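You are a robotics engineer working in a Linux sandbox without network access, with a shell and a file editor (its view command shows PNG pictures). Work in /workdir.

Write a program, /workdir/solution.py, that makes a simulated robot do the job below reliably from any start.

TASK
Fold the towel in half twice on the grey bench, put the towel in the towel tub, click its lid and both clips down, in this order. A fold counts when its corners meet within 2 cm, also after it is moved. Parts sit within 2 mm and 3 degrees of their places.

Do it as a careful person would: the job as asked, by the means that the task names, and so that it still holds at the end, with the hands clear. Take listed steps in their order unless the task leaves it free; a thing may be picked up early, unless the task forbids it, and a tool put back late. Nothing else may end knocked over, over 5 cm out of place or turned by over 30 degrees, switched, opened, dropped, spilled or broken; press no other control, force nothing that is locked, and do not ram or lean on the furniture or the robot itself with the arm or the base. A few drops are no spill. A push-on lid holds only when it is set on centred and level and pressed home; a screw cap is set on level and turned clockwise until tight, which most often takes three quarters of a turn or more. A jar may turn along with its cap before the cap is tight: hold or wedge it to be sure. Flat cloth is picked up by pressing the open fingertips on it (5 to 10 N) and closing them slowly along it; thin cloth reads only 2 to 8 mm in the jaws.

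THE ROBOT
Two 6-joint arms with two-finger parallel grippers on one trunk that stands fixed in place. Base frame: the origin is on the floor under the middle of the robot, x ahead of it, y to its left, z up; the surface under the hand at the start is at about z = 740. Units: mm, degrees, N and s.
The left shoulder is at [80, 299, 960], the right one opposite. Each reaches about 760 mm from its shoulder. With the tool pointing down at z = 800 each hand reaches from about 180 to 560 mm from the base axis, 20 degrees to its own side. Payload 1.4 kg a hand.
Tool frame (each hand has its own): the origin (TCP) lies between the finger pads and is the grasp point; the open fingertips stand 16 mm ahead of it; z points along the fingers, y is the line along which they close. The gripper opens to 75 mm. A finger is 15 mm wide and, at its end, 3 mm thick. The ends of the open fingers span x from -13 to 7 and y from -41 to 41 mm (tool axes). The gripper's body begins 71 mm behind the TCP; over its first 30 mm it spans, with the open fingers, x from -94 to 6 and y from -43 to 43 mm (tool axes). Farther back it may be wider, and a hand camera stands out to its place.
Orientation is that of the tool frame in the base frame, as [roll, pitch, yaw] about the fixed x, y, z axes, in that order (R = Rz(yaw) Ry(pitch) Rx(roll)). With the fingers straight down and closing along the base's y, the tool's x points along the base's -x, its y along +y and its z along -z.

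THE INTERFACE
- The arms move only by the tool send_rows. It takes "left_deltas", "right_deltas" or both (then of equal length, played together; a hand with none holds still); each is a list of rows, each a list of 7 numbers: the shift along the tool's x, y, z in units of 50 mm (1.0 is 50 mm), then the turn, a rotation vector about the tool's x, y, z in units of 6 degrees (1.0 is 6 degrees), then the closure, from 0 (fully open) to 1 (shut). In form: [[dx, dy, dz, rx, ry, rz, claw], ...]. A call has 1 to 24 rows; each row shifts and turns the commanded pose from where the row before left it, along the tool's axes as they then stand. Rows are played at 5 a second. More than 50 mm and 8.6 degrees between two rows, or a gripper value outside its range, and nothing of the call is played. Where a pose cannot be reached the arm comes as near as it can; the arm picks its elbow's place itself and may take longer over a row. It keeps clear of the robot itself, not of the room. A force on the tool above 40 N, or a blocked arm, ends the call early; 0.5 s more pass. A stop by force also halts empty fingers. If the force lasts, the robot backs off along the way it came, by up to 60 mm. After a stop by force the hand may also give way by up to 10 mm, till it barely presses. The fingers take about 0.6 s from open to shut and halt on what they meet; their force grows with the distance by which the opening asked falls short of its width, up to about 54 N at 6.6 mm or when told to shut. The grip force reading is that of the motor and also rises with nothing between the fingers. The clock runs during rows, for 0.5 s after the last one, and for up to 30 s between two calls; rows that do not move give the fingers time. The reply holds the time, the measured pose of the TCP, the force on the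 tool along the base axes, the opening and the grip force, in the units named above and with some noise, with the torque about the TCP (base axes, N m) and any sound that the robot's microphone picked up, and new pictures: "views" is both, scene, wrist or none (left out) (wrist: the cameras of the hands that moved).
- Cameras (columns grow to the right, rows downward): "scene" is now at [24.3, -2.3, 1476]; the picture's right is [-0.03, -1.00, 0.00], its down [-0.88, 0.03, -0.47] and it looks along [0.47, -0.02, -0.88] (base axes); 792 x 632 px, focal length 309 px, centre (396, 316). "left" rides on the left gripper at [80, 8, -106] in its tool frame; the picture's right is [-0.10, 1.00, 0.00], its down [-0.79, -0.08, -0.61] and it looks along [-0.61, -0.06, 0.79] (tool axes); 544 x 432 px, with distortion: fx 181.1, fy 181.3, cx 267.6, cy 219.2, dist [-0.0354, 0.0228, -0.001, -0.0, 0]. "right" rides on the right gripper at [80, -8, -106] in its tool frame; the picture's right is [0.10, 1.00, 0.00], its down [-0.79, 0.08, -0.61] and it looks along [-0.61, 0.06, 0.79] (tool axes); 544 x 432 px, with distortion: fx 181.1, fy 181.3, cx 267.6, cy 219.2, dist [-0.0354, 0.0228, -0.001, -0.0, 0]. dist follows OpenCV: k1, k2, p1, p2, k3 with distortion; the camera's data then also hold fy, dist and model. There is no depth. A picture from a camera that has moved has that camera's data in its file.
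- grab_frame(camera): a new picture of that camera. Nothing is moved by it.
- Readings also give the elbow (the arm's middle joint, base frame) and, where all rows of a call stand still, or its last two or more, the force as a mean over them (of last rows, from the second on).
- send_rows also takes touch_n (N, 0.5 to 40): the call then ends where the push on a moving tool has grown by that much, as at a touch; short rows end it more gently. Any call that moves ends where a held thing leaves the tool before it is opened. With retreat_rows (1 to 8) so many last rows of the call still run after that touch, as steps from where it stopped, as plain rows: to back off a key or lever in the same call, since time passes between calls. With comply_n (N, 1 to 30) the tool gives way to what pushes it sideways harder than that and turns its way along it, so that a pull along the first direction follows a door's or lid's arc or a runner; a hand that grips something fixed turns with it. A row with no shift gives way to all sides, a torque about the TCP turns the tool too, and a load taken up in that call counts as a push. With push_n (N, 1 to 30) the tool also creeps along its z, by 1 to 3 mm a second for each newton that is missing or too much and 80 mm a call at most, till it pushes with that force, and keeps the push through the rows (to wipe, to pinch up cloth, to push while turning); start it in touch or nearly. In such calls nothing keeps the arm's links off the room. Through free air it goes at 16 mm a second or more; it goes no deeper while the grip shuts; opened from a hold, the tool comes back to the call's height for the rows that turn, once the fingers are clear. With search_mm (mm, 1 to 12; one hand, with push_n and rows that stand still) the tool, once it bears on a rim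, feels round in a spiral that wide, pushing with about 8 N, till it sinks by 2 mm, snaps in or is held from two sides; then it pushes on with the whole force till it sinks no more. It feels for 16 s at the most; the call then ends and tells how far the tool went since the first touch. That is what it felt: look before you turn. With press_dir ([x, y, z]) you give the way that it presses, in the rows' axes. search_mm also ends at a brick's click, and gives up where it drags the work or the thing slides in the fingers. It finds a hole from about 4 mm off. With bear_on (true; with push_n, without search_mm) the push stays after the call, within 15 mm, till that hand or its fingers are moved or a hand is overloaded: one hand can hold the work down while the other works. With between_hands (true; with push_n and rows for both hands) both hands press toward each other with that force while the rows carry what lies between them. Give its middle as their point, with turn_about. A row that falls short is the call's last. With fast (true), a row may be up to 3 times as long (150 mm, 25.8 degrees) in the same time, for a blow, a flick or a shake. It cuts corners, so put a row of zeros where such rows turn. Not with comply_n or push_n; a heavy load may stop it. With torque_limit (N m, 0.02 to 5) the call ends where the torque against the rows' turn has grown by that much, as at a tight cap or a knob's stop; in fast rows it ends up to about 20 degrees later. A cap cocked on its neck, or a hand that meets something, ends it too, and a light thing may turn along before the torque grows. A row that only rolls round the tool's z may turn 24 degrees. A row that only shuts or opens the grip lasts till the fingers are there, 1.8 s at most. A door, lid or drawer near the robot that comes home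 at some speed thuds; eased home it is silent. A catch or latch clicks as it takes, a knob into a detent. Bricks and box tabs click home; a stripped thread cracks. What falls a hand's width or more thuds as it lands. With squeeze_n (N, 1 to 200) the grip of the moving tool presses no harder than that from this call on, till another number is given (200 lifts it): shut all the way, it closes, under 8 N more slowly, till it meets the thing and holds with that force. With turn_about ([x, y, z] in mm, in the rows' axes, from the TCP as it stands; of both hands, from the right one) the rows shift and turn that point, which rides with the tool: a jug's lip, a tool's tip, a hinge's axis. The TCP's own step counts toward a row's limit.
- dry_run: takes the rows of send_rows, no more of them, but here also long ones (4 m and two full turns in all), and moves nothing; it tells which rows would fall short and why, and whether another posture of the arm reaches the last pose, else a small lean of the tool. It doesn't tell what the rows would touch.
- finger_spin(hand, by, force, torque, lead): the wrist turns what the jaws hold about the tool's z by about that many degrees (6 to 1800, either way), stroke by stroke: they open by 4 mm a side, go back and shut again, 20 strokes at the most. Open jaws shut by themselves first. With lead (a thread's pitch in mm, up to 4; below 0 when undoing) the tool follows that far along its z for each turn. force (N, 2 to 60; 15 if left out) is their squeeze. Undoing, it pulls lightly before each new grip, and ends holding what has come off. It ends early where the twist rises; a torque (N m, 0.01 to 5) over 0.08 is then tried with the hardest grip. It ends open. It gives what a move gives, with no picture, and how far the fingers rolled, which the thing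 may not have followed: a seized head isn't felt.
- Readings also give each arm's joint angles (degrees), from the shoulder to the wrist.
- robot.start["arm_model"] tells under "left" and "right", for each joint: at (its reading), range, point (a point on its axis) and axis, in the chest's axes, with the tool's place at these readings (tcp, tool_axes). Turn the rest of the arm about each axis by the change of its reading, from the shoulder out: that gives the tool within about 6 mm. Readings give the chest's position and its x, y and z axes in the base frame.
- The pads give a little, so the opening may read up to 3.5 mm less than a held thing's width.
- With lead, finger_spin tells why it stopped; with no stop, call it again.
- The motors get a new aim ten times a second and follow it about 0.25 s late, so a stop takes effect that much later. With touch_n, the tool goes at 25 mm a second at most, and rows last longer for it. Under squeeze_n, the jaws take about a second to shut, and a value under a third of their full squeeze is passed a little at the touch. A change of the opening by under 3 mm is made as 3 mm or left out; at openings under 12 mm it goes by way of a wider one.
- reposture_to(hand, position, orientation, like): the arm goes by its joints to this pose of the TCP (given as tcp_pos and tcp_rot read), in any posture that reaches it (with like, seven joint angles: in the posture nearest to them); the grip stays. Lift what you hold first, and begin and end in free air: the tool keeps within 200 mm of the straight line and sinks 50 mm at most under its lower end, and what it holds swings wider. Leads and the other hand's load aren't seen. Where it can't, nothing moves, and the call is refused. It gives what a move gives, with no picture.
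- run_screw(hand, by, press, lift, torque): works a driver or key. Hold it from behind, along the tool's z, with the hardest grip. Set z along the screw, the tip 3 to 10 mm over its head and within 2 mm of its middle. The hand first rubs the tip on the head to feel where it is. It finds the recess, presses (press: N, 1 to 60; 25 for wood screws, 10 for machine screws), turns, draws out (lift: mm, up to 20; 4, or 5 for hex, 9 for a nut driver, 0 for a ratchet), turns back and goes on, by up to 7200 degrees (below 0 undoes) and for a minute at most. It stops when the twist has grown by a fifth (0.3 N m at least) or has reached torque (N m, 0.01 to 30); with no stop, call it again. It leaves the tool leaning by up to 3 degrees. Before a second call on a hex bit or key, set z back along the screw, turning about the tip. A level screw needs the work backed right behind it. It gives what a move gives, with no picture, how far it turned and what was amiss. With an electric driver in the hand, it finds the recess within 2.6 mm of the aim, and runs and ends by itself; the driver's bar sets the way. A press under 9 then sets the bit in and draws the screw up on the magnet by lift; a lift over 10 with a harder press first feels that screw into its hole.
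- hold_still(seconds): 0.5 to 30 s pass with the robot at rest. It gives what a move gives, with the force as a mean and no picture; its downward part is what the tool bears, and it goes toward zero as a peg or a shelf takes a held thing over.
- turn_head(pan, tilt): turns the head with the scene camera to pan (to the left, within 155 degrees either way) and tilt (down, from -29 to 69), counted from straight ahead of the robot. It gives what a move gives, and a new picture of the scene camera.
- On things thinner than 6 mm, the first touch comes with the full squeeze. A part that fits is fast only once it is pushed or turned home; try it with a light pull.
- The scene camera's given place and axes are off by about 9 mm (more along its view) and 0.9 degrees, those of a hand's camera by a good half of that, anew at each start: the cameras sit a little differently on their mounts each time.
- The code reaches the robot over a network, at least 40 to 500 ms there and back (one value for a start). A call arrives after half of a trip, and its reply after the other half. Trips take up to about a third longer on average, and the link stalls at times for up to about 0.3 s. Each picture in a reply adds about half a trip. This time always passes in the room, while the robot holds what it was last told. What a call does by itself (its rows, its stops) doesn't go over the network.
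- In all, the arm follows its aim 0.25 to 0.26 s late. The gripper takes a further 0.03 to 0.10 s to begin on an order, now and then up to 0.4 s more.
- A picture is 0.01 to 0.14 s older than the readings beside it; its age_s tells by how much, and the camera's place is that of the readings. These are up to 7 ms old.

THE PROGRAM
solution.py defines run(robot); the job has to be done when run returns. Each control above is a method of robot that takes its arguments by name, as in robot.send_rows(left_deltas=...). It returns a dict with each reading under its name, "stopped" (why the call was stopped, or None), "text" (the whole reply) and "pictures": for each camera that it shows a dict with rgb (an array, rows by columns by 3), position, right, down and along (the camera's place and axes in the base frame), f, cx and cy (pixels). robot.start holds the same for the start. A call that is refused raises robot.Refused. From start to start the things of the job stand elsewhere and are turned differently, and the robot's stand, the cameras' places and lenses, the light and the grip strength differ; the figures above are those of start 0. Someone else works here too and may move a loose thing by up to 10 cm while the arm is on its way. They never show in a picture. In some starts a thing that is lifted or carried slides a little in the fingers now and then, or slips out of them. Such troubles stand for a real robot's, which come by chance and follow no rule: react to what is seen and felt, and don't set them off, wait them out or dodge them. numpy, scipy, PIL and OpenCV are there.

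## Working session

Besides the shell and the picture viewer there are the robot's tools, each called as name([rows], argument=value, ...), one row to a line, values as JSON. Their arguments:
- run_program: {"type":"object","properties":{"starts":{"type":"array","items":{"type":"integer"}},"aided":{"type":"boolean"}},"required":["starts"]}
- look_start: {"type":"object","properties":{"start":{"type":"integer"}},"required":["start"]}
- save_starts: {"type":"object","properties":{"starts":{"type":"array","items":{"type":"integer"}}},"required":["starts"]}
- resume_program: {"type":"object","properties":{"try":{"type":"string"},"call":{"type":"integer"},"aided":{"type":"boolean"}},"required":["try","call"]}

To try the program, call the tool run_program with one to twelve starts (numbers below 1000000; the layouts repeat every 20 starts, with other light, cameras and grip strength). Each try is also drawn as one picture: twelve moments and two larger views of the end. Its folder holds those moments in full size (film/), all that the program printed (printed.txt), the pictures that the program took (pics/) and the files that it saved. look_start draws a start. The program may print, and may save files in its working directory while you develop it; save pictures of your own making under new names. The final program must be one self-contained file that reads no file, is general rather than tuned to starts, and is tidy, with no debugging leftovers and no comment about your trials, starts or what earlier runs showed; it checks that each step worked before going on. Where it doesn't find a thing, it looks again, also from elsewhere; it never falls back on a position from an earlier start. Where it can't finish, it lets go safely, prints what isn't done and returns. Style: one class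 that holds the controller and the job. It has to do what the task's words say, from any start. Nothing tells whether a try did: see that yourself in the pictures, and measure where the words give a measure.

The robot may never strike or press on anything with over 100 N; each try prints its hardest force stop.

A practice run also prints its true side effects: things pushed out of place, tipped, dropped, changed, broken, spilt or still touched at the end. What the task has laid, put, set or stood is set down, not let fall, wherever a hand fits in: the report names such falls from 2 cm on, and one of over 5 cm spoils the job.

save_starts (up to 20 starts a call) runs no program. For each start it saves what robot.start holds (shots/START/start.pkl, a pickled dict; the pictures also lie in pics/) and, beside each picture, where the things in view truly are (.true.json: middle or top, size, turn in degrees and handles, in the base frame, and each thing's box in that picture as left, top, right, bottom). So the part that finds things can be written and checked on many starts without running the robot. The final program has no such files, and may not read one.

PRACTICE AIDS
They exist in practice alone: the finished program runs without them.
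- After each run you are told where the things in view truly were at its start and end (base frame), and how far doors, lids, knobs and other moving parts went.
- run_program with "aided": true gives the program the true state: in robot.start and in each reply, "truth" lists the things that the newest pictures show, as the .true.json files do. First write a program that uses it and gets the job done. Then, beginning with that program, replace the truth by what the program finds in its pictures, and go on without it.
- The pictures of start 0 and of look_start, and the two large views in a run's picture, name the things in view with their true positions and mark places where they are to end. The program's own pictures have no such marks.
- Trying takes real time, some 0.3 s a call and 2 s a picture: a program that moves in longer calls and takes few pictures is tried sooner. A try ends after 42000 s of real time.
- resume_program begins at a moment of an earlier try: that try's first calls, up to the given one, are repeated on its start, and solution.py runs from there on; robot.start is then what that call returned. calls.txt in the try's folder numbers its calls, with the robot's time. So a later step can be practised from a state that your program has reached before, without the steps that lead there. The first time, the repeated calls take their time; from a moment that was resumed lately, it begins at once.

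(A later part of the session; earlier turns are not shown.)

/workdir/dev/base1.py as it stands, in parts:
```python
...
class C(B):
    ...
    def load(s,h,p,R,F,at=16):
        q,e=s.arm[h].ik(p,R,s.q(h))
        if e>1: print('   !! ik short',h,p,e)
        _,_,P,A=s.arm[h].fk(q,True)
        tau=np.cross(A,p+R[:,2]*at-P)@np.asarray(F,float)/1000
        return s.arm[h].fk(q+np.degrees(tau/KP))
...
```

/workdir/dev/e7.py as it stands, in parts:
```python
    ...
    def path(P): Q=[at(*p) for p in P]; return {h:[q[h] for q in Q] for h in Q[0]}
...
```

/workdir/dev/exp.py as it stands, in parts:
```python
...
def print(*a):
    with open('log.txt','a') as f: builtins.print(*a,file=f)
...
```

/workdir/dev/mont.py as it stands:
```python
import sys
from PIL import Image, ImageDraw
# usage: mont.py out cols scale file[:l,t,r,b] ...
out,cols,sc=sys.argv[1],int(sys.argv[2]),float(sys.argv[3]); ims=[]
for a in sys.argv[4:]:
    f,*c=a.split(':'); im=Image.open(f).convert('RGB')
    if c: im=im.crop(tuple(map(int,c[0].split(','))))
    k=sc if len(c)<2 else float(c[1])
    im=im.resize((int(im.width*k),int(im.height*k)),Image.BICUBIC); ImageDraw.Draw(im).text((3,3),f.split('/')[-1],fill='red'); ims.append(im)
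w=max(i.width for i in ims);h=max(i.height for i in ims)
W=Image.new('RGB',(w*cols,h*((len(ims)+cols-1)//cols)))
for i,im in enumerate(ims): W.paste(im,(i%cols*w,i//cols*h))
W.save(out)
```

View /workdir/runs/010_start16/film.png

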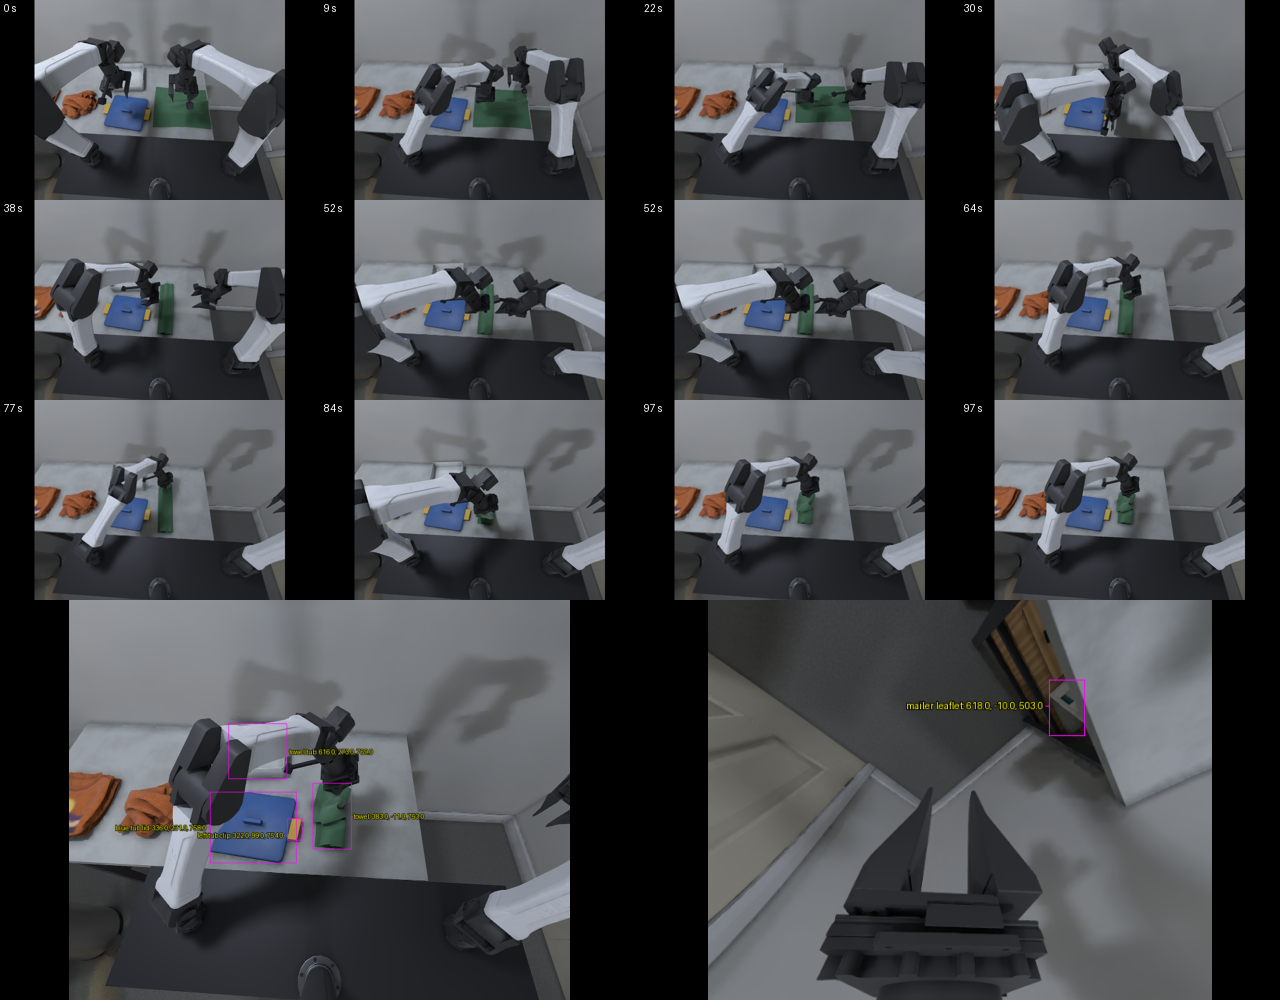

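```bash
cd /workdir; cat dev/e5.py | head -60; echo; tail -32 dev/e2.py; for r in 004_start0 004_start1 004_start4; do echo $r; ls runs/$r/pics | grep png | tr '\n' ' '; grep -h TW runs/$r/printed.txt runs/$r/log.txt 2>/dev/null| cut -c1-200 | head -14; done
```

```text
O=np.zeros(3)
def survey(b):
    V=[b.view(h,b.robot.start['pictures'][h]) for h in HANDS]
    b.park(*HANDS); v=b.view('scene'); b.suppose('lid',b.sight_lid(v)); b.trace_towel(v); b.refine(v,('lid',),(4,2,2))
    for w in V: print(b.refine(w,('lid','towel'),(40,25,15,8,4,2)))
    return v
def pinch(b,g,R,op,force=7):
    hs=list(g)
    b.move(15,**{h:dict(p=g[h]+Z*8,R=R[h],opening=op) for h in hs})
    b.move(5,**{h:[dict(p=g[h]),dict(force=-Z*force)] for h in hs})
    n=int(np.ceil(op/6.5))
    b.move(hold=1,**{h:[dict(p=g[h]+Z*.3*(i%2),opening=x) for i,x in enumerate(np.linspace(op,0,n+1))][1:] for h in hs}); b.tw('pinch')
def main(b):
    sid=which(b)
    op,ins,d,op2,f2={0:(50,30,1,50,7),1:(50,30,-1,70,7),4:(70,30,1,70,10),6:(70,60,-1,50,10),7:(50,60,1,60,5),8:(60,45,-1,60,14)}[sid]
    v=survey(b)
    def spots():
        c=np.c_[b.sight_towel(v),np.full(4,741.)]; u=unit(c[1]-c[0]+c[2]-c[3]); w=np.cross(Z,u)
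        return {'right':(c[0]+c[1])/2+u*10+w*ins,'left':(c[2]+c[3])/2+u*2-w*ins},u,w
    g,u,w=spots(); a=heading(u); S={'left':-1,'right':1}
    T={h:b.leaning(h,[g[h],g[h]+Z*90],a+90*S[h],a+90*S[h]) for h in HANDS}; print(T)
    R={h:facing(a+90*S[h],T[h],a+90*S[h]) for h in HANDS}
    b.move(45,8,**{h:dict(p=np.array([330,-S[h]*330,950.]),R=facing(S[h]*20)) for h in HANDS})
    b.move(45,8,hold=1,**{h:dict(p=g[h]+Z*90,R=R[h],opening=op) for h in HANDS})
    for h in HANDS: print(b.refine(b.view(h),('lid','towel'),(25,15,8,4,2)))
    g,u,w=spots(); b.tw('before'); print(g)
    pinch(b,g,R,op); b.pic('right')
    L=150-op/2; x0=250 if d>0 else 490
    def at(x,z,t):
        o={}
        for h in HANDS:
            p=over((x,g[h][1]),z); Q=turned(-Y*t)
            o[h]=dict(p=p,force=O,R=next((Q@facing(90*S[h],k,90*S[h]) for k in range(T[h],60,5) if b.reaches(h,p,Q@facing(90*S[h],k,90*S[h]))),R[h]))
        return o
    def path(P): Q=[at(*p) for p in P]; return {h:[q[h] for q in Q] for h in HANDS}
    t=0 if d>0 else 25
    b.move(15,**{h:[dict(force=O),dict(p=g[h]+Z*90)] for h in HANDS}); b.tw('half')
    b.move(15,hold=3,**path([(x0,L+20,t)])); b.tw('hang'); b.pic('scene','right')
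    b.move(12,**path([(x0+d*15,L+3,t),(x0+d*65,L-22,t)])); b.tw('touch')
    b.move(12,**path([(x0+d*(65+L-32),10,t),(x0+d*(65+L-15),8,t)])); b.tw('laid'); b.pic('right')
    b.move(**{h:dict(opening=30) for h in HANDS}); b.tw('open')
    b.move(10,**path([(x0+d*(65+L+15),16,t),(x0+d*(65+L+15),70,t)])); b.tw('fold1'); b.pic('right')
    b.park('left')
    c=b.corners(); m=np.array(b.robot.truth['towel']['centre']); h='right'
    g={h:over(m,2)}; T=b.leaning(h,[g[h],g[h]+Z*180,g[h]+Y*140+Z*60],0,0); R={h:facing(0,T,0)}; print(T)
    b.move(40,8,right=dict(p=g[h]+Z*80,R=R[h],opening=op2)); b.pic('scene')
    pinch(b,g,R,op2,f2); b.pic('right')
    L=175-op2/2; y0=m[1]-110
    def at(y,z): return dict(p=over((m[0],y),z),force=O)
    b.move(15,right=[dict(force=O),at(m[1],100)]); b.tw('half'); b.pic('right')
    b.move(15,hold=3,right=at(y0,L+25)); b.tw('hang'); b.pic('scene','right')
    b.move(12,right=[at(y0+15,L+3),at(y0+65,L-22)]); b.tw('touch')
    b.move(12,right=[at(y0+65+L-32,12),at(y0+65+L-15,10)]); b.tw('laid'); b.pic('right')
    b.move(right=dict(opening=30)); b.tw('open')
    b.move(10,right=[at(y0+65+L+15,20),at(y0+65+L+15,70)]); b.tw('fold2'); b.pic('right')
    b.park('right'); b.pic('scene'); b.tw('end')

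def run(robot):
    b=B(robot); sid=IDS[robot.start['pictures']['scene']['f']]
    t0=time.time()
    # tilt at pick, tilt at end, opening, inset from far edge
    V={0:(20,40,40,12),1:(20,20,60,20),4:(20,50,25,8)}[sid]
    def tw(tag): 
        t=b.truth('towel'); print('   TOWEL',tag,t['own_corners'],t['top_z'],t['lies_open'],'real',round(time.time()-t0))
    try:
        c=np.array(b.truth('towel')['own_corners']); c[:,2]=742
        far={'right':c[1],'left':c[2]}; near={'right':c[0],'left':c[3]}; sg={'right':1,'left':-1}
        op=V[2]; cl=1-op/75
        R=ori(0,V[0],0)
        g={h:far[h]+[-V[3],sg[h]*(op/2+10),0] for h in H}
        b.go('above',**{h:(tip(g[h]+[0,0,60],R),R,cl) for h in H},step=40)
        b.go('low',**{h:(tip(g[h]+[0,0,15],R),R,cl) for h in H},views='both')
        pd=[float(x) for x in R.T@-Z]
        b.go('push',**{h:(None,) for h in H},hold=11,push_n=7,press_dir=pd,views='wrist'); tw('push')
        b.go('pinch',**{h:[(None,None,x) for x in np.linspace(cl,1,10)] for h in H},hold=2,push_n=7,press_dir=pd,views='both'); tw('pinch')
        b.go('lift',**{h:(b.cmd[h][0]+[-15,0,35],) for h in H},step=10,free=True,views='both'); tw('lift')
        e={h:near[h]+[V[3],sg[h]*(op/2+10),12] for h in H}
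        for u,z in [(.25,100),(.5,130),(.75,85),(1,0)]:
            R=ori(0,V[0]+u*(V[1]-V[0]),0)
            b.go('arc',**{h:(tip(g[h]+(e[h]-g[h])*u+[0,0,z],R),R) for h in H},step=15,views='both'); tw(u)
        b.go('open',**{h:(None,None,.5) for h in H},hold=2,views='wrist'); tw('open')
        b.go('off',**{h:(b.cmd[h][0]+[-20,0,70],) for h in H},step=15,views='both'); tw('off')
        b.go('park',left=([150,500,950],ori(60)),right=([150,-500,950],ori(-60)),step=45,views='scene'); tw('end')
    finally:
        b.save()
004_start0
000_left.png 000_right.png 000_scene.png 002_left.png 002_right.png 002_scene.png 003_left.png 003_right.png 004_left.png 004_right.png 004_scene.png 005_left.png 005_right.png 005_scene.png 006_left.png 006_right.png 006_scene.png 007_left.png 007_right.png 007_scene.png 008_left.png 008_right.png 008_scene.png 009_left.png 009_right.png 009_scene.png 010_left.png 010_right.png 011_left.png 011_right.png 011_scene.png 012_scene.png 004_start1
000_left.png 000_right.png 000_scene.png 002_left.png 002_right.png 002_scene.png 003_left.png 003_right.png 004_left.png 004_right.png 004_scene.png 005_left.png 005_right.png 005_scene.png 006_left.png 006_right.png 006_scene.png 007_left.png 007_right.png 007_scene.png 008_left.png 008_right.png 008_scene.png 009_left.png 009_right.png 009_scene.png 010_left.png 010_right.png 011_left.png 011_right.png 011_scene.png 012_scene.png 004_start4
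000_left.png 000_right.png 000_scene.png 002_left.png 002_right.png 002_scene.png 003_left.png 003_right.png 004_left.png 004_right.png 004_scene.png 005_left.png 005_right.png 005_scene.png 006_left.png 006_right.png 006_scene.png 007_left.png 007_right.png 007_scene.png 008_left.png 008_right.png 008_scene.png 009_left.png 009_right.png 009_scene.png 010_left.png 010_right.png 011_left.png 011_right.png 011_scene.png 012_scene.png 
```

```bash
cd /workdir; ls runs/008_start0/pics | grep png | tr '\n' ' '; echo; ls runs/010_start19/pics | grep png | tr '\n' ' '; echo; cat dev/e6.py | head -40; cut -c1-200 runs/009_start0/log.txt | head -20
```

```text
000_left.png 000_right.png 000_scene.png 002_scene.png 006_left.png 007_right.png 013_right.png 017_scene.png 018_right.png 022_right.png 025_right.png 029_scene.png 034_right.png 036_right.png 039_scene.png 040_right.png 044_right.png 047_right.png 050_scene.png 
000_left.png 000_right.png 000_scene.png 002_scene.png 005_left.png 006_right.png 013_right.png 014_left.png 018_scene.png 023_scene.png 024_left.png 025_right.png 034_left.png 037_left.png 039_left.png 042_scene.png 043_left.png 049_scene.png 050_left.png 054_left.png 056_left.png 059_scene.png 060_left.png 064_left.png 065_scene.png 
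def main(b):
    for yl,tl,yr,tr in ((-90,30,90,30),(-90,35,90,35),(-90,35,90,20),(-90,35,-90,35),(-90,30,-90,30),(-90,35,-90,20),(-90,20,-90,35)):
        b.move(45,8,left=dict(p=np.array([400,120,900.]),R=facing(yl,tl,-90),opening=60),right=dict(p=np.array([400,-300,900.]),R=facing(0,0,90),opening=60))
        b.move(45,8,left=dict(p=np.array([400,0,900.])),right=dict(p=np.array([400,-220,900.]),R=facing(yr,tr,90),opening=60))
        R=b.sent['right'][1]
        print(yl,tl,yr,tr,b.robot.r.dry_run(right_deltas=[[*(R.T@Y*10/50).tolist(),0,0,0,.2]]*20)['text'][:300])
        if tl==30: b.pic('scene','left','right')
-90 30 90 30 right hand would fall short: row 19, 20 (row 19: the arm would meet the other arm; short by 10.0 mm and 0.0 degrees; no clear posture reaches the last pose from here; it does with the too
-90 35 90 35 every row is in reach
-90 35 90 20 right hand would fall short: row 17, 18, 19, 20 (row 17: the arm would meet the other arm; short by 8.0 mm and 0.0 degrees; no clear posture reaches the last pose from here; it does with 
-90 35 -90 35 every row is in reach
-90 30 -90 30 every row is in reach
-90 35 -90 20 every row is in reach
-90 20 -90 35 every row is in reach
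```

```bash
cd /workdir; P=runs/008_start0/pics; python3 dev/mont.py pics/z.png 3 0.9 $P/013_right.png $P/025_right.png $P/029_scene.png:330,170,560,350:2.1 $P/034_right.png $P/036_right.png $P/040_right.png $P/044_right.png $P/047_right.png $P/050_scene.png:330,170,560,350:2.1; grep TW runs/008_start0/log.txt | cut -c1-190
```

```text
TW #6 t11 r48 before [[247, -282, 743], [527, -281, 741], [538, 70, 741], [243, 71, 741]] d01,32,03,12: 280 295 353 351 top 764.0 0.95 op 49.6 50.2
TW #9 t25 r328 pinch [[286, -291, 743], [518, -281, 741], [522, 76, 741], [258, 67, 741]] d01,32,03,12: 232 264 359 357 top 765.0 0.85 op 1.9 6.8
TW #11 t28 r415 half [[320, -292, 743], [472, -286, 741], [483, 67, 741], [306, 66, 741]] d01,32,03,12: 152 177 358 353 top 843.0 0.54 op 1.9 6.5
TW #12 t32 r493 hang [[256, -292, 767], [260, -287, 765], [247, 70, 745], [241, 65, 745]] d01,32,03,12: 6 7 357 357 top 898.0 0.12 op 1.9 6.5
TW #15 t35 r563 touch [[272, -292, 742], [277, -287, 741], [254, 70, 741], [247, 64, 741]] d01,32,03,12: 7 9 356 357 top 857.0 0.23 op 1.9 6.2
TW #16 t38 r662 laid [[308, -294, 745], [309, -289, 741], [293, 69, 741], [288, 63, 742]] d01,32,03,12: 6 7 357 358 top 763.0 0.46 op 1.9 6.2
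TW #18 t40 r702 open [[308, -294, 745], [310, -289, 741], [293, 68, 741], [287, 62, 742]] d01,32,03,12: 6 8 356 357 top 759.0 0.48 op 30.1 30.4
TW #19 t42 r740 fold1 [[308, -294, 745], [310, -289, 741], [293, 68, 741], [287, 62, 742]] d01,32,03,12: 6 8 356 357 top 759.0 0.49 op 30.1 30.4
TW #26 t57 r907 pinch [[270, -250, 745], [276, -258, 741], [283, 50, 741], [279, 39, 742]] d01,32,03,12: 10 11 289 308 top 781.0 0.44 op 30.1 2.2
TW #28 t61 r1012 half [[262, -181, 744], [270, -200, 741], [274, -5, 741], [270, -16, 742]] d01,32,03,12: 20 11 165 195 top 851.0 0.33 op 30.1 2.2
TW #30 t64 r1104 hang [[267, -235, 775], [300, -223, 744], [273, -222, 750], [281, -219, 753]] d01,32,03,12: 46 9 30 27 top 927.0 0.08 op 30.1 2.2
TW #33 t67 r1186 touch [[280, -192, 744], [306, -225, 741], [279, -207, 741], [295, -194, 741]] d01,32,03,12: 42 20 15 32 top 883.0 0.14 op 30.1 2.2
TW #34 t71 r1270 laid [[267, -159, 745], [299, -182, 741], [274, -167, 741], [282, -152, 741]] d01,32,03,12: 39 17 17 29 top 784.0 0.26 op 30.1 2.2
TW #36 t73 r1305 open [[266, -161, 745], [299, -183, 741], [274, -167, 741], [282, -152, 741]] d01,32,03,12: 39 17 18 29 top 779.0 0.26 op 30.1 30.1
TW #37 t75 r1345 fold2 [[266, -161, 745], [299, -183, 741], [274, -167, 741], [282, -152, 741]] d01,32,03,12: 39 17 18 29 top 769.0 0.27 op 30.1 30.1
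TW #40 t79 r1367 end [[266, -161, 745], [299, -183, 741], [274, -167, 741], [282, -152, 741]] d01,32,03,12: 39 17 18 29 top 769.0 0.27 op 30.1 30.1
```

View /workdir/pics/z.png

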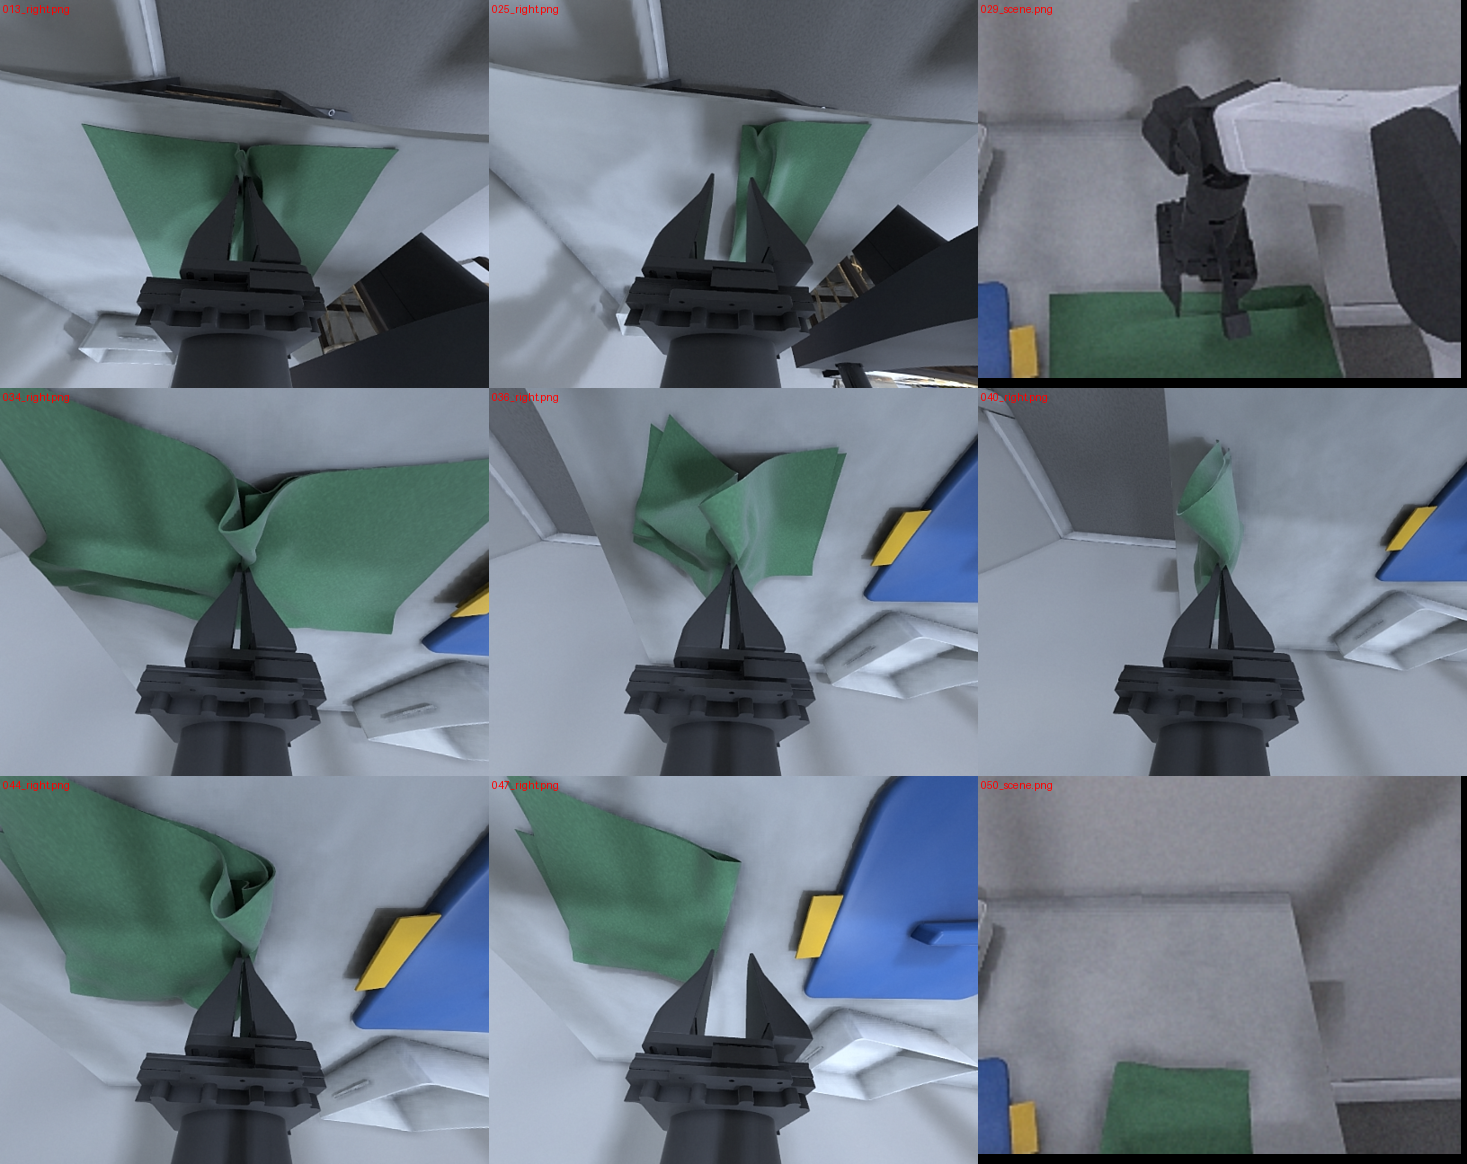

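```bash
cd /workdir; grep -h TOWEL runs/004_start0/printed.txt | tail -4| cut -c1-170; grep -h TOWEL runs/004_start1/printed.txt | tail -4| cut -c1-170; P=runs/004_start0/pics; Q=runs/004_start1/pics; python3 dev/mont.py pics/z.png 4 0.7 $P/004_left.png $P/009_left.png $P/010_left.png $P/011_left.png $Q/004_left.png $Q/009_left.png $Q/010_left.png $Q/011_left.png; grep -h ">>" runs/010_start{0,1,7,19,2}/log.txt | grep -E ">> 1[3-6] " | sed 's/out of reach, approached as far as the arm can//' | cut -c1-150
```

```text
   TOWEL 1 [[253.0, -284.0, 743.0], [320.0, -244.0, 805.0], [318.0, 38.0, 809.0], [258.0, 69.0, 741.0]] 833.0 0.38 real 310
   TOWEL open [[253.0, -284.0, 743.0], [317.0, -276.0, 744.0], [303.0, 65.0, 744.0], [258.0, 69.0, 741.0]] 760.0 0.41 real 329
   TOWEL off [[253.0, -284.0, 743.0], [317.0, -276.0, 744.0], [303.0, 65.0, 744.0], [258.0, 69.0, 741.0]] 760.0 0.41 real 336
   TOWEL end [[253.0, -284.0, 743.0], [317.0, -276.0, 744.0], [303.0, 65.0, 744.0], [258.0, 69.0, 741.0]] 760.0 0.41 real 343
   TOWEL 1 [[264.0, -294.0, 743.0], [302.0, -233.0, 769.0], [304.0, 18.0, 790.0], [257.0, 61.0, 741.0]] 803.0 0.38 real 213
   TOWEL open [[264.0, -294.0, 743.0], [302.0, -227.0, 743.0], [297.0, 54.0, 744.0], [257.0, 61.0, 741.0]] 772.0 0.41 real 229
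   TOWEL off [[264.0, -294.0, 743.0], [302.0, -227.0, 743.0], [297.0, 54.0, 744.0], [257.0, 61.0, 741.0]] 772.0 0.41 real 235
   TOWEL end [[264.0, -294.0, 743.0], [302.0, -227.0, 743.0], [297.0, 54.0, 744.0], [257.0, 61.0, 741.0]] 772.0 0.41 real 240
   >> 13 ['right hand : row 4 (row 4: the arm would meet the other arm; short by 6.0 mm and 2.0 degrees)']
   >> 15 ['left hand : row 10 (row 10: the arm would meet the other arm; short by 8.0 mm and 0.0 degrees)']
   >> 16 ['left hand : row 4 (row 4: the arm would meet the other arm; short by 10.0 mm and 0.0 degrees)']
   >> 13 ['right hand : row 5 (row 5: the arm would meet the other arm; short by 17.0 mm and 4.0 degrees)']
   >> 15 ['right hand : row 3 (row 3: the arm would meet the other arm; short by 4.0 mm and 1.0 degrees)']
   >> 16 ['left hand : row 16 (row 16: the arm would meet the other arm; short by 12.0 mm and 0.0 degrees)']
   >> 13 ['right hand : row 4 (row 4: the arm would meet the other arm; short by 4.0 mm and 1.0 degrees)']
   >> 15 ['left hand : row 5 (row 5: the arm would meet the other arm; short by 3.0 mm and 0.0 degrees)']
   >> 13 ['right hand : row 6 (row 6: the arm would meet the other arm; short by 11.0 mm and 3.0 degrees)']
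   >> 15 ['stopped in row 3 (left hand): the arm was blocked (arm near the other arm); the commanded pose is now the measured one']
   >> 13 ['right hand : row 6 (row 6: the arm would meet the other arm; short by 6.0 mm and 2.0 degrees)']
   >> 15 ['stopped in row 1 (left hand): the arm was blocked (arm near the other arm); the commanded pose is now the measured one']
   >> 16 ['left hand : row 23 (row 23: the arm would meet the other arm; short by 5.0 mm and 0.0 degrees)']
```

View /workdir/pics/z.png

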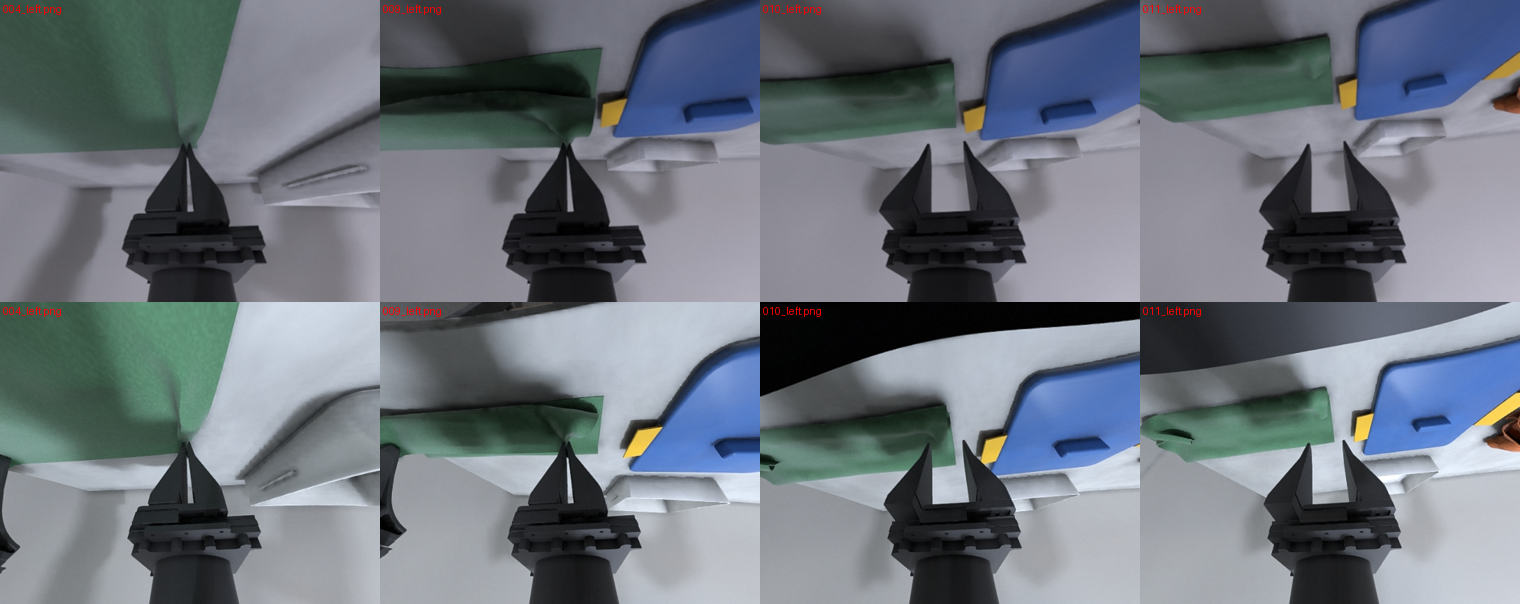

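```bash
cd /workdir; cat dev/a7.py | head -20; cat dev/vis.py | head -30; cat > /tmp/t.py <<'E'
import sys; sys.path.insert(0,'/workdir/dev')
import json,glob
for s in range(20):
    T={}
    for f in glob.glob(f'/workdir/shots/{s}/pics/*.true.json'):
        d=json.load(open(f)); d=d['things'] if isinstance(d,dict) and 'things' in d else d
        for x in d: T[x['name']+('T' if 'top' in x else '')]=x
    g=lambda n:[int(v) for v in (T[n].get('centre') or T[n].get('top'))[:2]]+[int(T[n].get('yaw',T[n].get('turn',0)) or 0)] if n in T else None
    print(s,'bench',g('grey benchT'),'towel',g('towel'),'tub',g('towel tub'),'lid',g('blue tub lid'))
print(T['towel tub'],T['left tub clip'])
E
python3 /tmp/t.py; python3 dev/mont.py pics/z.png 4 1.6 $(for s in 0 2 6 7 12 19; do echo runs/010_start$s/pics/002_scene.png:200,160,420,320; done) runs/006_start5/pics/002_scene.png:200,140,420,300 runs/006_start9/pics/002_scene.png:200,140,420,300
```

```text
from core import *
import pickle
np.set_printoptions(precision=1,suppress=True,linewidth=200)
class Rb: pass
def top(c,x0,x1,y0,y1,z=741.5,k=1):
    gy,gx=np.meshgrid(np.arange(y1,y0,-1/k),np.arange(x1,x0,-1/k)); uv=project(c,np.stack([gx,gy,np.full_like(gx,z)],-1)).astype(np.float32)
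    return cv2.remap(c['image'],uv[...,0],uv[...,1],cv2.INTER_CUBIC).clip(0,255).astype(np.uint8)
if __name__=='__main__':
    L=pickle.load(open(f'/workdir/runs/006_start9/log.pkl','rb')); rb=Rb(); rb.start=L[0][2]; b=TowelPacker(rb)
    old=None
    for t,c,r in L:
        n={x['name']:x['centre'] for x in r.get('truth') or [] if x['name'] in('towel','blue tub lid')}
        if n!=old and len(n)==2: print(r['t'],n); old=n
    v0={h:b.view(h,rb.start['pictures'][h]) for h in HANDS}
    b.reply=L[1][2]; v=b.view('scene',b.reply['pictures']['scene'])
    cv2.imwrite('/workdir/pics/z.png',np.hstack([top(b.camera(w),250,700,-260,500) for w in (v,v0['right'])])[...,::-1])
import numpy as np, cv2, pickle, json
from scipy.spatial.transform import Rotation as Rot
from scipy.optimize import least_squares
from scipy import ndimage as ndi
np.set_printoptions(precision=1,suppress=True,linewidth=200)
def cam(p):
    R=np.array([p['right'],p['down'],p['along']]).T
    u,_,v=np.linalg.svd(R)
    return dict(p=np.array(p['position'],float),R=u@v,K=np.array([[p['f'],0,p['cx']],[0,p.get('fy',p['f']),p['cy']],[0,0,1.]]),D=np.array(p.get('dist',[0]*5),float),rgb=p['rgb'])
def moved(c,x):
    c=dict(c); c['p']=c['p']+x[:3]; c['R']=Rot.from_rotvec(np.radians(x[3:6])).as_matrix()@c['R']; return c
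def proj(c,P):
    q=(np.asarray(P,float)-c['p'])@c['R']; z=np.maximum(q[...,2],1); x=q[...,0]/z; y=q[...,1]/z
    k1,k2,p1,p2,_=c['D']; r=x*x+y*y; g=1+k1*r+k2*r*r
    xd=x*g+2*p1*x*y+p2*(r+2*x*x); yd=y*g+p1*(r+2*y*y)+2*p2*x*y
    return np.stack([c['K'][0,0]*xd+c['K'][0,2],c['K'][1,1]*yd+c['K'][1,2]],-1)
def rays(c,uv):
    n=cv2.undistortPointsIter(np.asarray(uv,float).reshape(-1,1,2),c['K'],c['D'],None,None,(3,30,1e-6)).reshape(-1,2)
    return np.c_[n,np.ones(len(n))]@c['R'].T
def back(c,uv,z):
    r=rays(c,uv); return c['p']+r*((z-c['p'][2])/r[:,2])[:,None]
def balanced(rgb):
    f=rgb.astype(np.float32); m=f.mean(2); sel=(m>70)&(f.max(2)<245)&((f.max(2)-f.min(2))<.25*m)
    g=np.median(f[sel]/m[sel][:,None],0); return f/g
def masks(rgb):
    f=cv2.GaussianBlur(balanced(rgb),(0,0),.8)+4; r,g,b=f[...,0],f[...,1],f[...,2]
    return dict(green=(g>1.15*r)&(g>1.08*b),blue=(b>1.4*r)&(b>1.2*g)&(b-r>18),yellow=(r>1.5*b)&(g>1.35*b)&(g>.68*r)&(r>g))
def rrect(L,W,r,n=24,nc=4):
    P=[];N=[]
    for k in range(4):
0 bench [469, 350, -90] towel [389, -105, 0] tub [608, 284, -103] lid [340, 230, 95]
1 bench [469, 350, -90] towel [389, -105, 0] tub [600, 241, -95] lid [337, 254, -92]
2 bench [419, 250, -90] towel [339, -205, 0] tub [569, 120, 92] lid [284, 181, -87]
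3 bench [519, 250, -90] towel [463, -212, 0] tub [652, 154, 69] lid [389, 155, -90]
4 bench [469, 300, -90] towel [389, -155, 0] tub [599, 161, 96] lid [336, 170, -86]
5 bench [519, 400, -90] towel [407, -41, 0] tub [672, 378, -8] lid [380, 329, -95]
6 bench [469, 300, -90] towel [389, -155, 0] tub [614, 160, 168] lid [332, 173, -92]
7 bench [469, 300, -90] towel [389, -155, 0] tub [595, 138, -3] lid [339, 156, -94]
8 bench [469, 300, -90] towel [413, -111, 0] tub [602, 266, -3] lid [335, 210, -97]
9 bench [519, 400, -90] towel [477, -39, 0] tub [657, 331, -100] lid [384, 353, -88]
10 bench [469, 300, -90] towel [401, -167, 0] tub [584, 193, 93] lid [340, 162, -87]
11 bench [519, 300, -90] towel [461, -158, 0] tub [653, 190, -9] lid [387, 178, -91]
12 bench [469, 350, -90] towel [360, -105, 0] tub [602, 313, -81] lid [350, 229, -92]
13 bench [519, 400, -90] towel [405, -31, 0] tub [643, 328, -7] lid [387, 296, -92]
14 bench [519, 300, -90] towel [414, -149, 0] tub [643, 203, -171] lid [380, 209, -91]
15 bench [569, 300, -90] towel [518, -155, 0] tub [696, 251, 6] lid [429, 185, -84]
16 bench [469, 350, -90] towel [395, -116, 0] tub [600, 267, -85] lid [336, 231, 84]
17 bench [469, 250, -90] towel [428, -167, 0] tub [607, 186, -84] lid [346, 156, -89]
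18 bench [519, 450, -90] towel [460, -4, 0] tub [646, 409, -101] lid [390, 349, -89]
19 bench [469, 250, -90] towel [370, -190, 0] tub [620, 154, -92] lid [355, 149, -92]
{'name': 'towel tub', 'centre': [620.0, 154.0, 769.0], 'size': [226.0, 210.0, 58.0], 'yaw': -92.0, 'tilt': 0, 'foot_top_z': [740.0, 798.0], 'box': [237, 227, 326, 299]} {'name': 'left tub clip', 'centre': [359.0, 282.0, 754.0], 'handles': [[360.0, 294.0, 756.0]], 'moves': 'turns', 'axis': [1.0, -0.03, 0.0], 'pivot': [359.0, 268.0, 750.0], 'now': 99.9, 'shut_open': [0.0, 100.0], 'box': [337, 137, 362, 177]}Traceback (most recent call last):
  File "/workdir/dev/mont.py", line 6, in <module>
    f,*c=a.split(':'); im=Image.open(f).convert('RGB')
                          ~~~~~~~~~~^^^
    fp = builtins.open(filename, "rb")
FileNotFoundError: [Errno 2] No such file or directory: 'runs/006_start5/pics/002_scene.png'
```

View /workdir/pics/z.png

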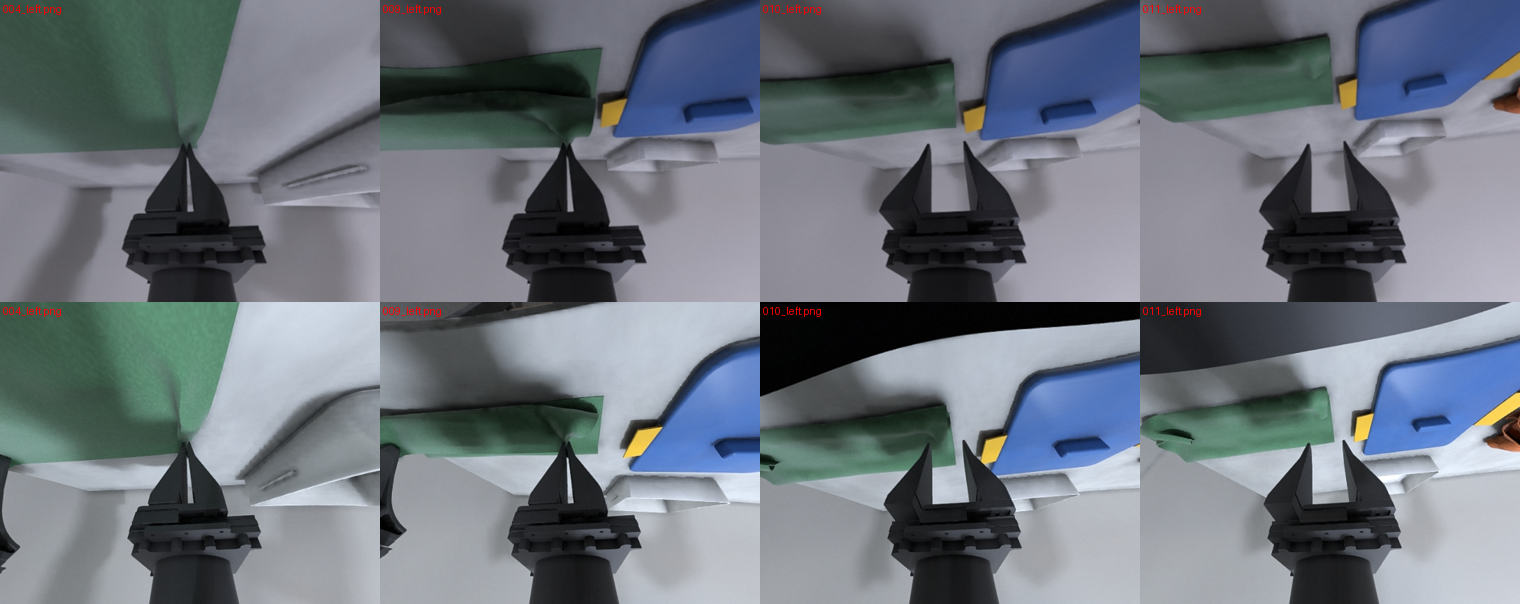

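```bash
cd /workdir; ls runs/006_start5/pics | grep png | tr '\n' ' '; ls runs/005_start12/pics | grep png | tr '\n' ' '; python3 dev/mont.py pics/z.png 4 1.6 $(for s in 0 2 6 7 12 19; do echo runs/010_start$s/pics/002_scene.png:200,160,420,320; done) runs/006_start5/pics/001_scene.png:160,140,380,300 runs/006_start9/pics/001_scene.png:160,140,380,300
```

```text
000_left.png 000_right.png 000_scene.png 001_left.png 001_right.png 001_scene.png 002_left.png 002_right.png 003_left.png 003_right.png 005_left.png 005_right.png 006_left.png 006_right.png 008_left.png 008_right.png 009_left.png 009_right.png 011_left.png 011_right.png 012_left.png 012_right.png 014_left.png 014_right.png 015_left.png 015_right.png 017_left.png 017_right.png 019_left.png 019_right.png 020_left.png 020_right.png 022_scene.png 023_scene.png 024_scene.png 000_left.png 000_right.png 000_scene.png 003_left.png 003_scene.png 004_left.png 005_left.png 006_left.png 006_scene.png 007_right.png 007_scene.png 008_left.png 009_left.png 009_right.png 009_scene.png 014_scene.png 025_left.png 025_scene.png 027_left.png 027_scene.png 
```

View /workdir/pics/z.png

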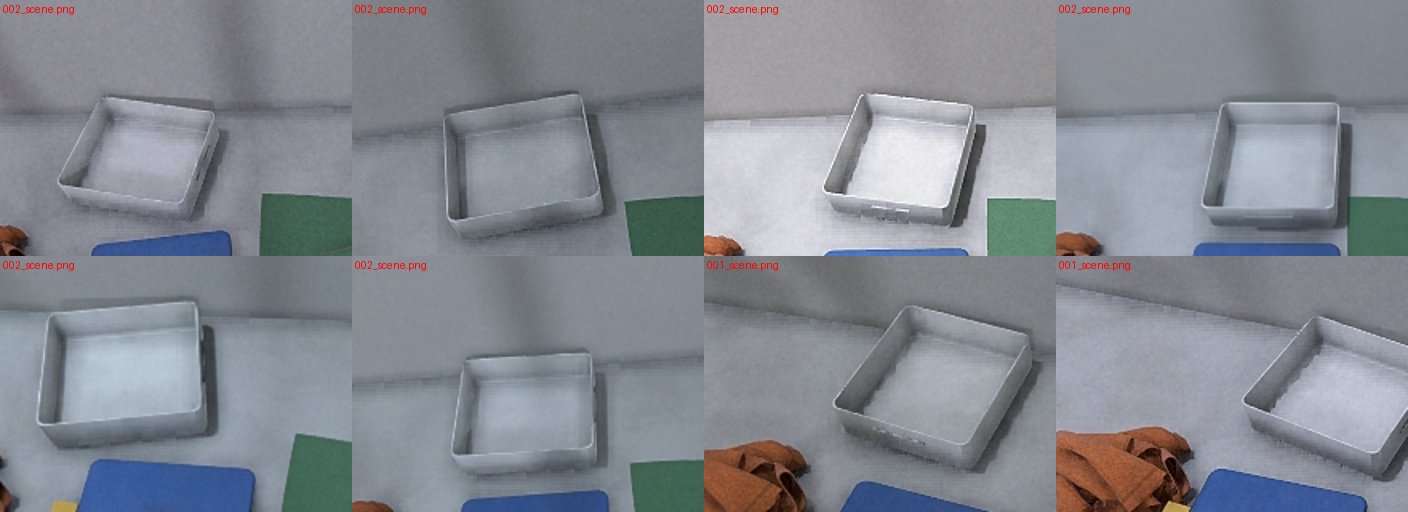

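```bash
cd /workdir; P=runs/005_start12/pics; python3 dev/mont.py pics/z.png 3 0.95 $P/004_left.png $P/006_left.png $P/008_left.png $P/009_left.png $P/025_left.png $P/027_scene.png:190,160,390,320:2.6; sed -n 1,60p dev/e3.py | cut -c1-200
```

```text
def park(b):
    b.go('park',left=([260,560,980],ori(50)),right=([260,-560,980],ori(-50)),step=45,views='scene'); b.tw('end')
def cloth(b,sid):
    c=np.array(b.truth('towel')['own_corners']); c[:,2]=741
    far={'right':c[1],'left':c[2]}; near={'right':c[0],'left':c[3]}; sg={'right':1,'left':-1}
    if sid in (0,6):
        op=30 if sid==0 else 40
        g={h:near[h]+[14,sg[h]*(op/2+12),0] for h in H}; R={h:ori(0) for h in H}
        b.pinch(g,R,op)
        g={h:g[h]+[0,sg[h]*op/2,0] for h in H}
        def at(x,z,tilt): R=ori(0,tilt,0); return {h:(tip([x,g[h][1],740+z],R),R) for h in H}
        x0=g['left'][0]
        for x,z,t in [(x0+15,40,0),(x0+150,200,10),(x0+210,310,30),(340,310,15),(345,270,15),(420,190,10),(470,135,15),(400,90,10),(345,35,5),(330,10,5)]:
            b.go('arc',**at(x,z,t),step=20,views='both'); b.tw((x,z))
    else:
        op,ins,yaw={1:(40,4,90),4:(30,24,90),7:(60,0,90)}[sid]
        g={h:near[h]+[ins,sg[h]*22,0] for h in H}; R={h:ori(yaw*sg[h]) for h in H}
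        b.pinch(g,R,op)
        for u,z in [(.05,35),(.25,100),(.5,130),(.75,85),(.93,30),(1,10)]:
            R={h:ori(yaw*sg[h],15*u,0) for h in H}
            b.go('arc',**{h:(tip(g[h]+[(275-ins)*u,0,z],R[h]),R[h]) for h in H},step=15,views='both'); b.tw(u)
    b.go('open',**{h:(None,None,.4) for h in H},views='wrist'); b.tw('open')
    b.go('off',**{h:(b.cmd[h][0]+[0,0,70],) for h in H},step=15,views='both'); b.tw('off')
    park(b)
def lidjob(b,sid):
    h='left'; tilt=30
    l,t=b.lid('start'); ly=(l['yaw']+180)%180-90; ty=(t['yaw']+180)%180-90
    R=ori(ly,tilt,ly); p=np.array(l['centre'])
    b.go('hover',left=(p+[30,0,130],R),right=([380,-150,900],ori(60)),step=40)
    b.go('hover',left=(p+[0,0,60],R))
    l,t=b.lid('hover'); p=np.array(l['centre']); ly=(l['yaw']+180)%180-90; R=ori(ly,tilt,ly)
    r=b.go('hover',left=(p+[0,0,110],R),hold=2,views='both')
    pos,yaw=lid_true({k:b.truth(k) for k in ['blue tub lid','left tub clip','right tub clip']})
    c=cam(r['pictures'][h]); x=fit_cam(c,pos,rz(yaw))[0]; tcp=b.pose(h)[0]; E=Rot.from_rotvec(np.radians(x[3:])).as_matrix()
    e=c['p']+x[:3]+E@(tcp-c['p'])-tcp; print('err',e,x); e[2]=0; e*=.6
    R=E.T@R; g=np.array([pos[0],pos[1],772])-e
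    b.go('down',left=[(g+[0,0,40],R),(g,R)],step=12,views='wrist'); b.felt(h)
    b.go('shut',left=(None,None,1),views='wrist'); b.lid('shut')
    b.go('lift',left=(g+[30,0,130],),step=15,views='both'); b.lid('lift')
    R2=ori(0,75,90)
    b.go('under',right=[([330,-150,900],ori(20,40,90)),([330,pos[1]-200,830],R2)],views='both')
    b.grab('left')
    R=rz(ty-ly)@R
    b.go('tub',left=([t['centre'][0],t['centre'][1],860],R),right=([330,-150,900],ori(20,40,90)),step=20,views='both')
    for z in (25,12,6,3):
        l,t=b.lid('servo'); a=np.array(b.truth('left tub clip')['pivot']); cc=b.truth('right tub clip')
        u=unit(a-cc['pivot']); v=unit(cc['axis']); n=np.cross(u,v); n*=np.sign(n[2])
        dy=(t['yaw']-np.degrees(np.arctan2(u[1],u[0]))+90)%180-90
        Rc=rz(dy)@Rot.from_rotvec(np.cross(n,Z)).as_matrix()
        d=np.array([*t['centre'][:2],808+z])-(a+cc['pivot'])/2
        b.go('servo',left=(b.cmd[h][0]+d,Rc@b.cmd[h][1]),step=8,hold=1)
    b.lid('servo'); b.grab('scene')
    p,R=b.cmd[h]
    b.go('set',left=(p-Z*8,R),step=3); b.lid('set')
    for F in (2,5,10,15,20,25,30):
        b.go('press%d'%F,left=b.load(h,p-Z*10,R,[0,0,-F],at=5),step=8); b.lid(F); b.felt(h,5)
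    b.go('unload',left=(p-Z*10,R),step=15,views='both')
    b.go('open',left=(None,None,0)); b.go('up',left=(p+[-20,0,60],),views='both'); b.lid('end')
def run(robot):
    b=C(robot); sid=IDS[robot.start['pictures']['scene']['f']]
```

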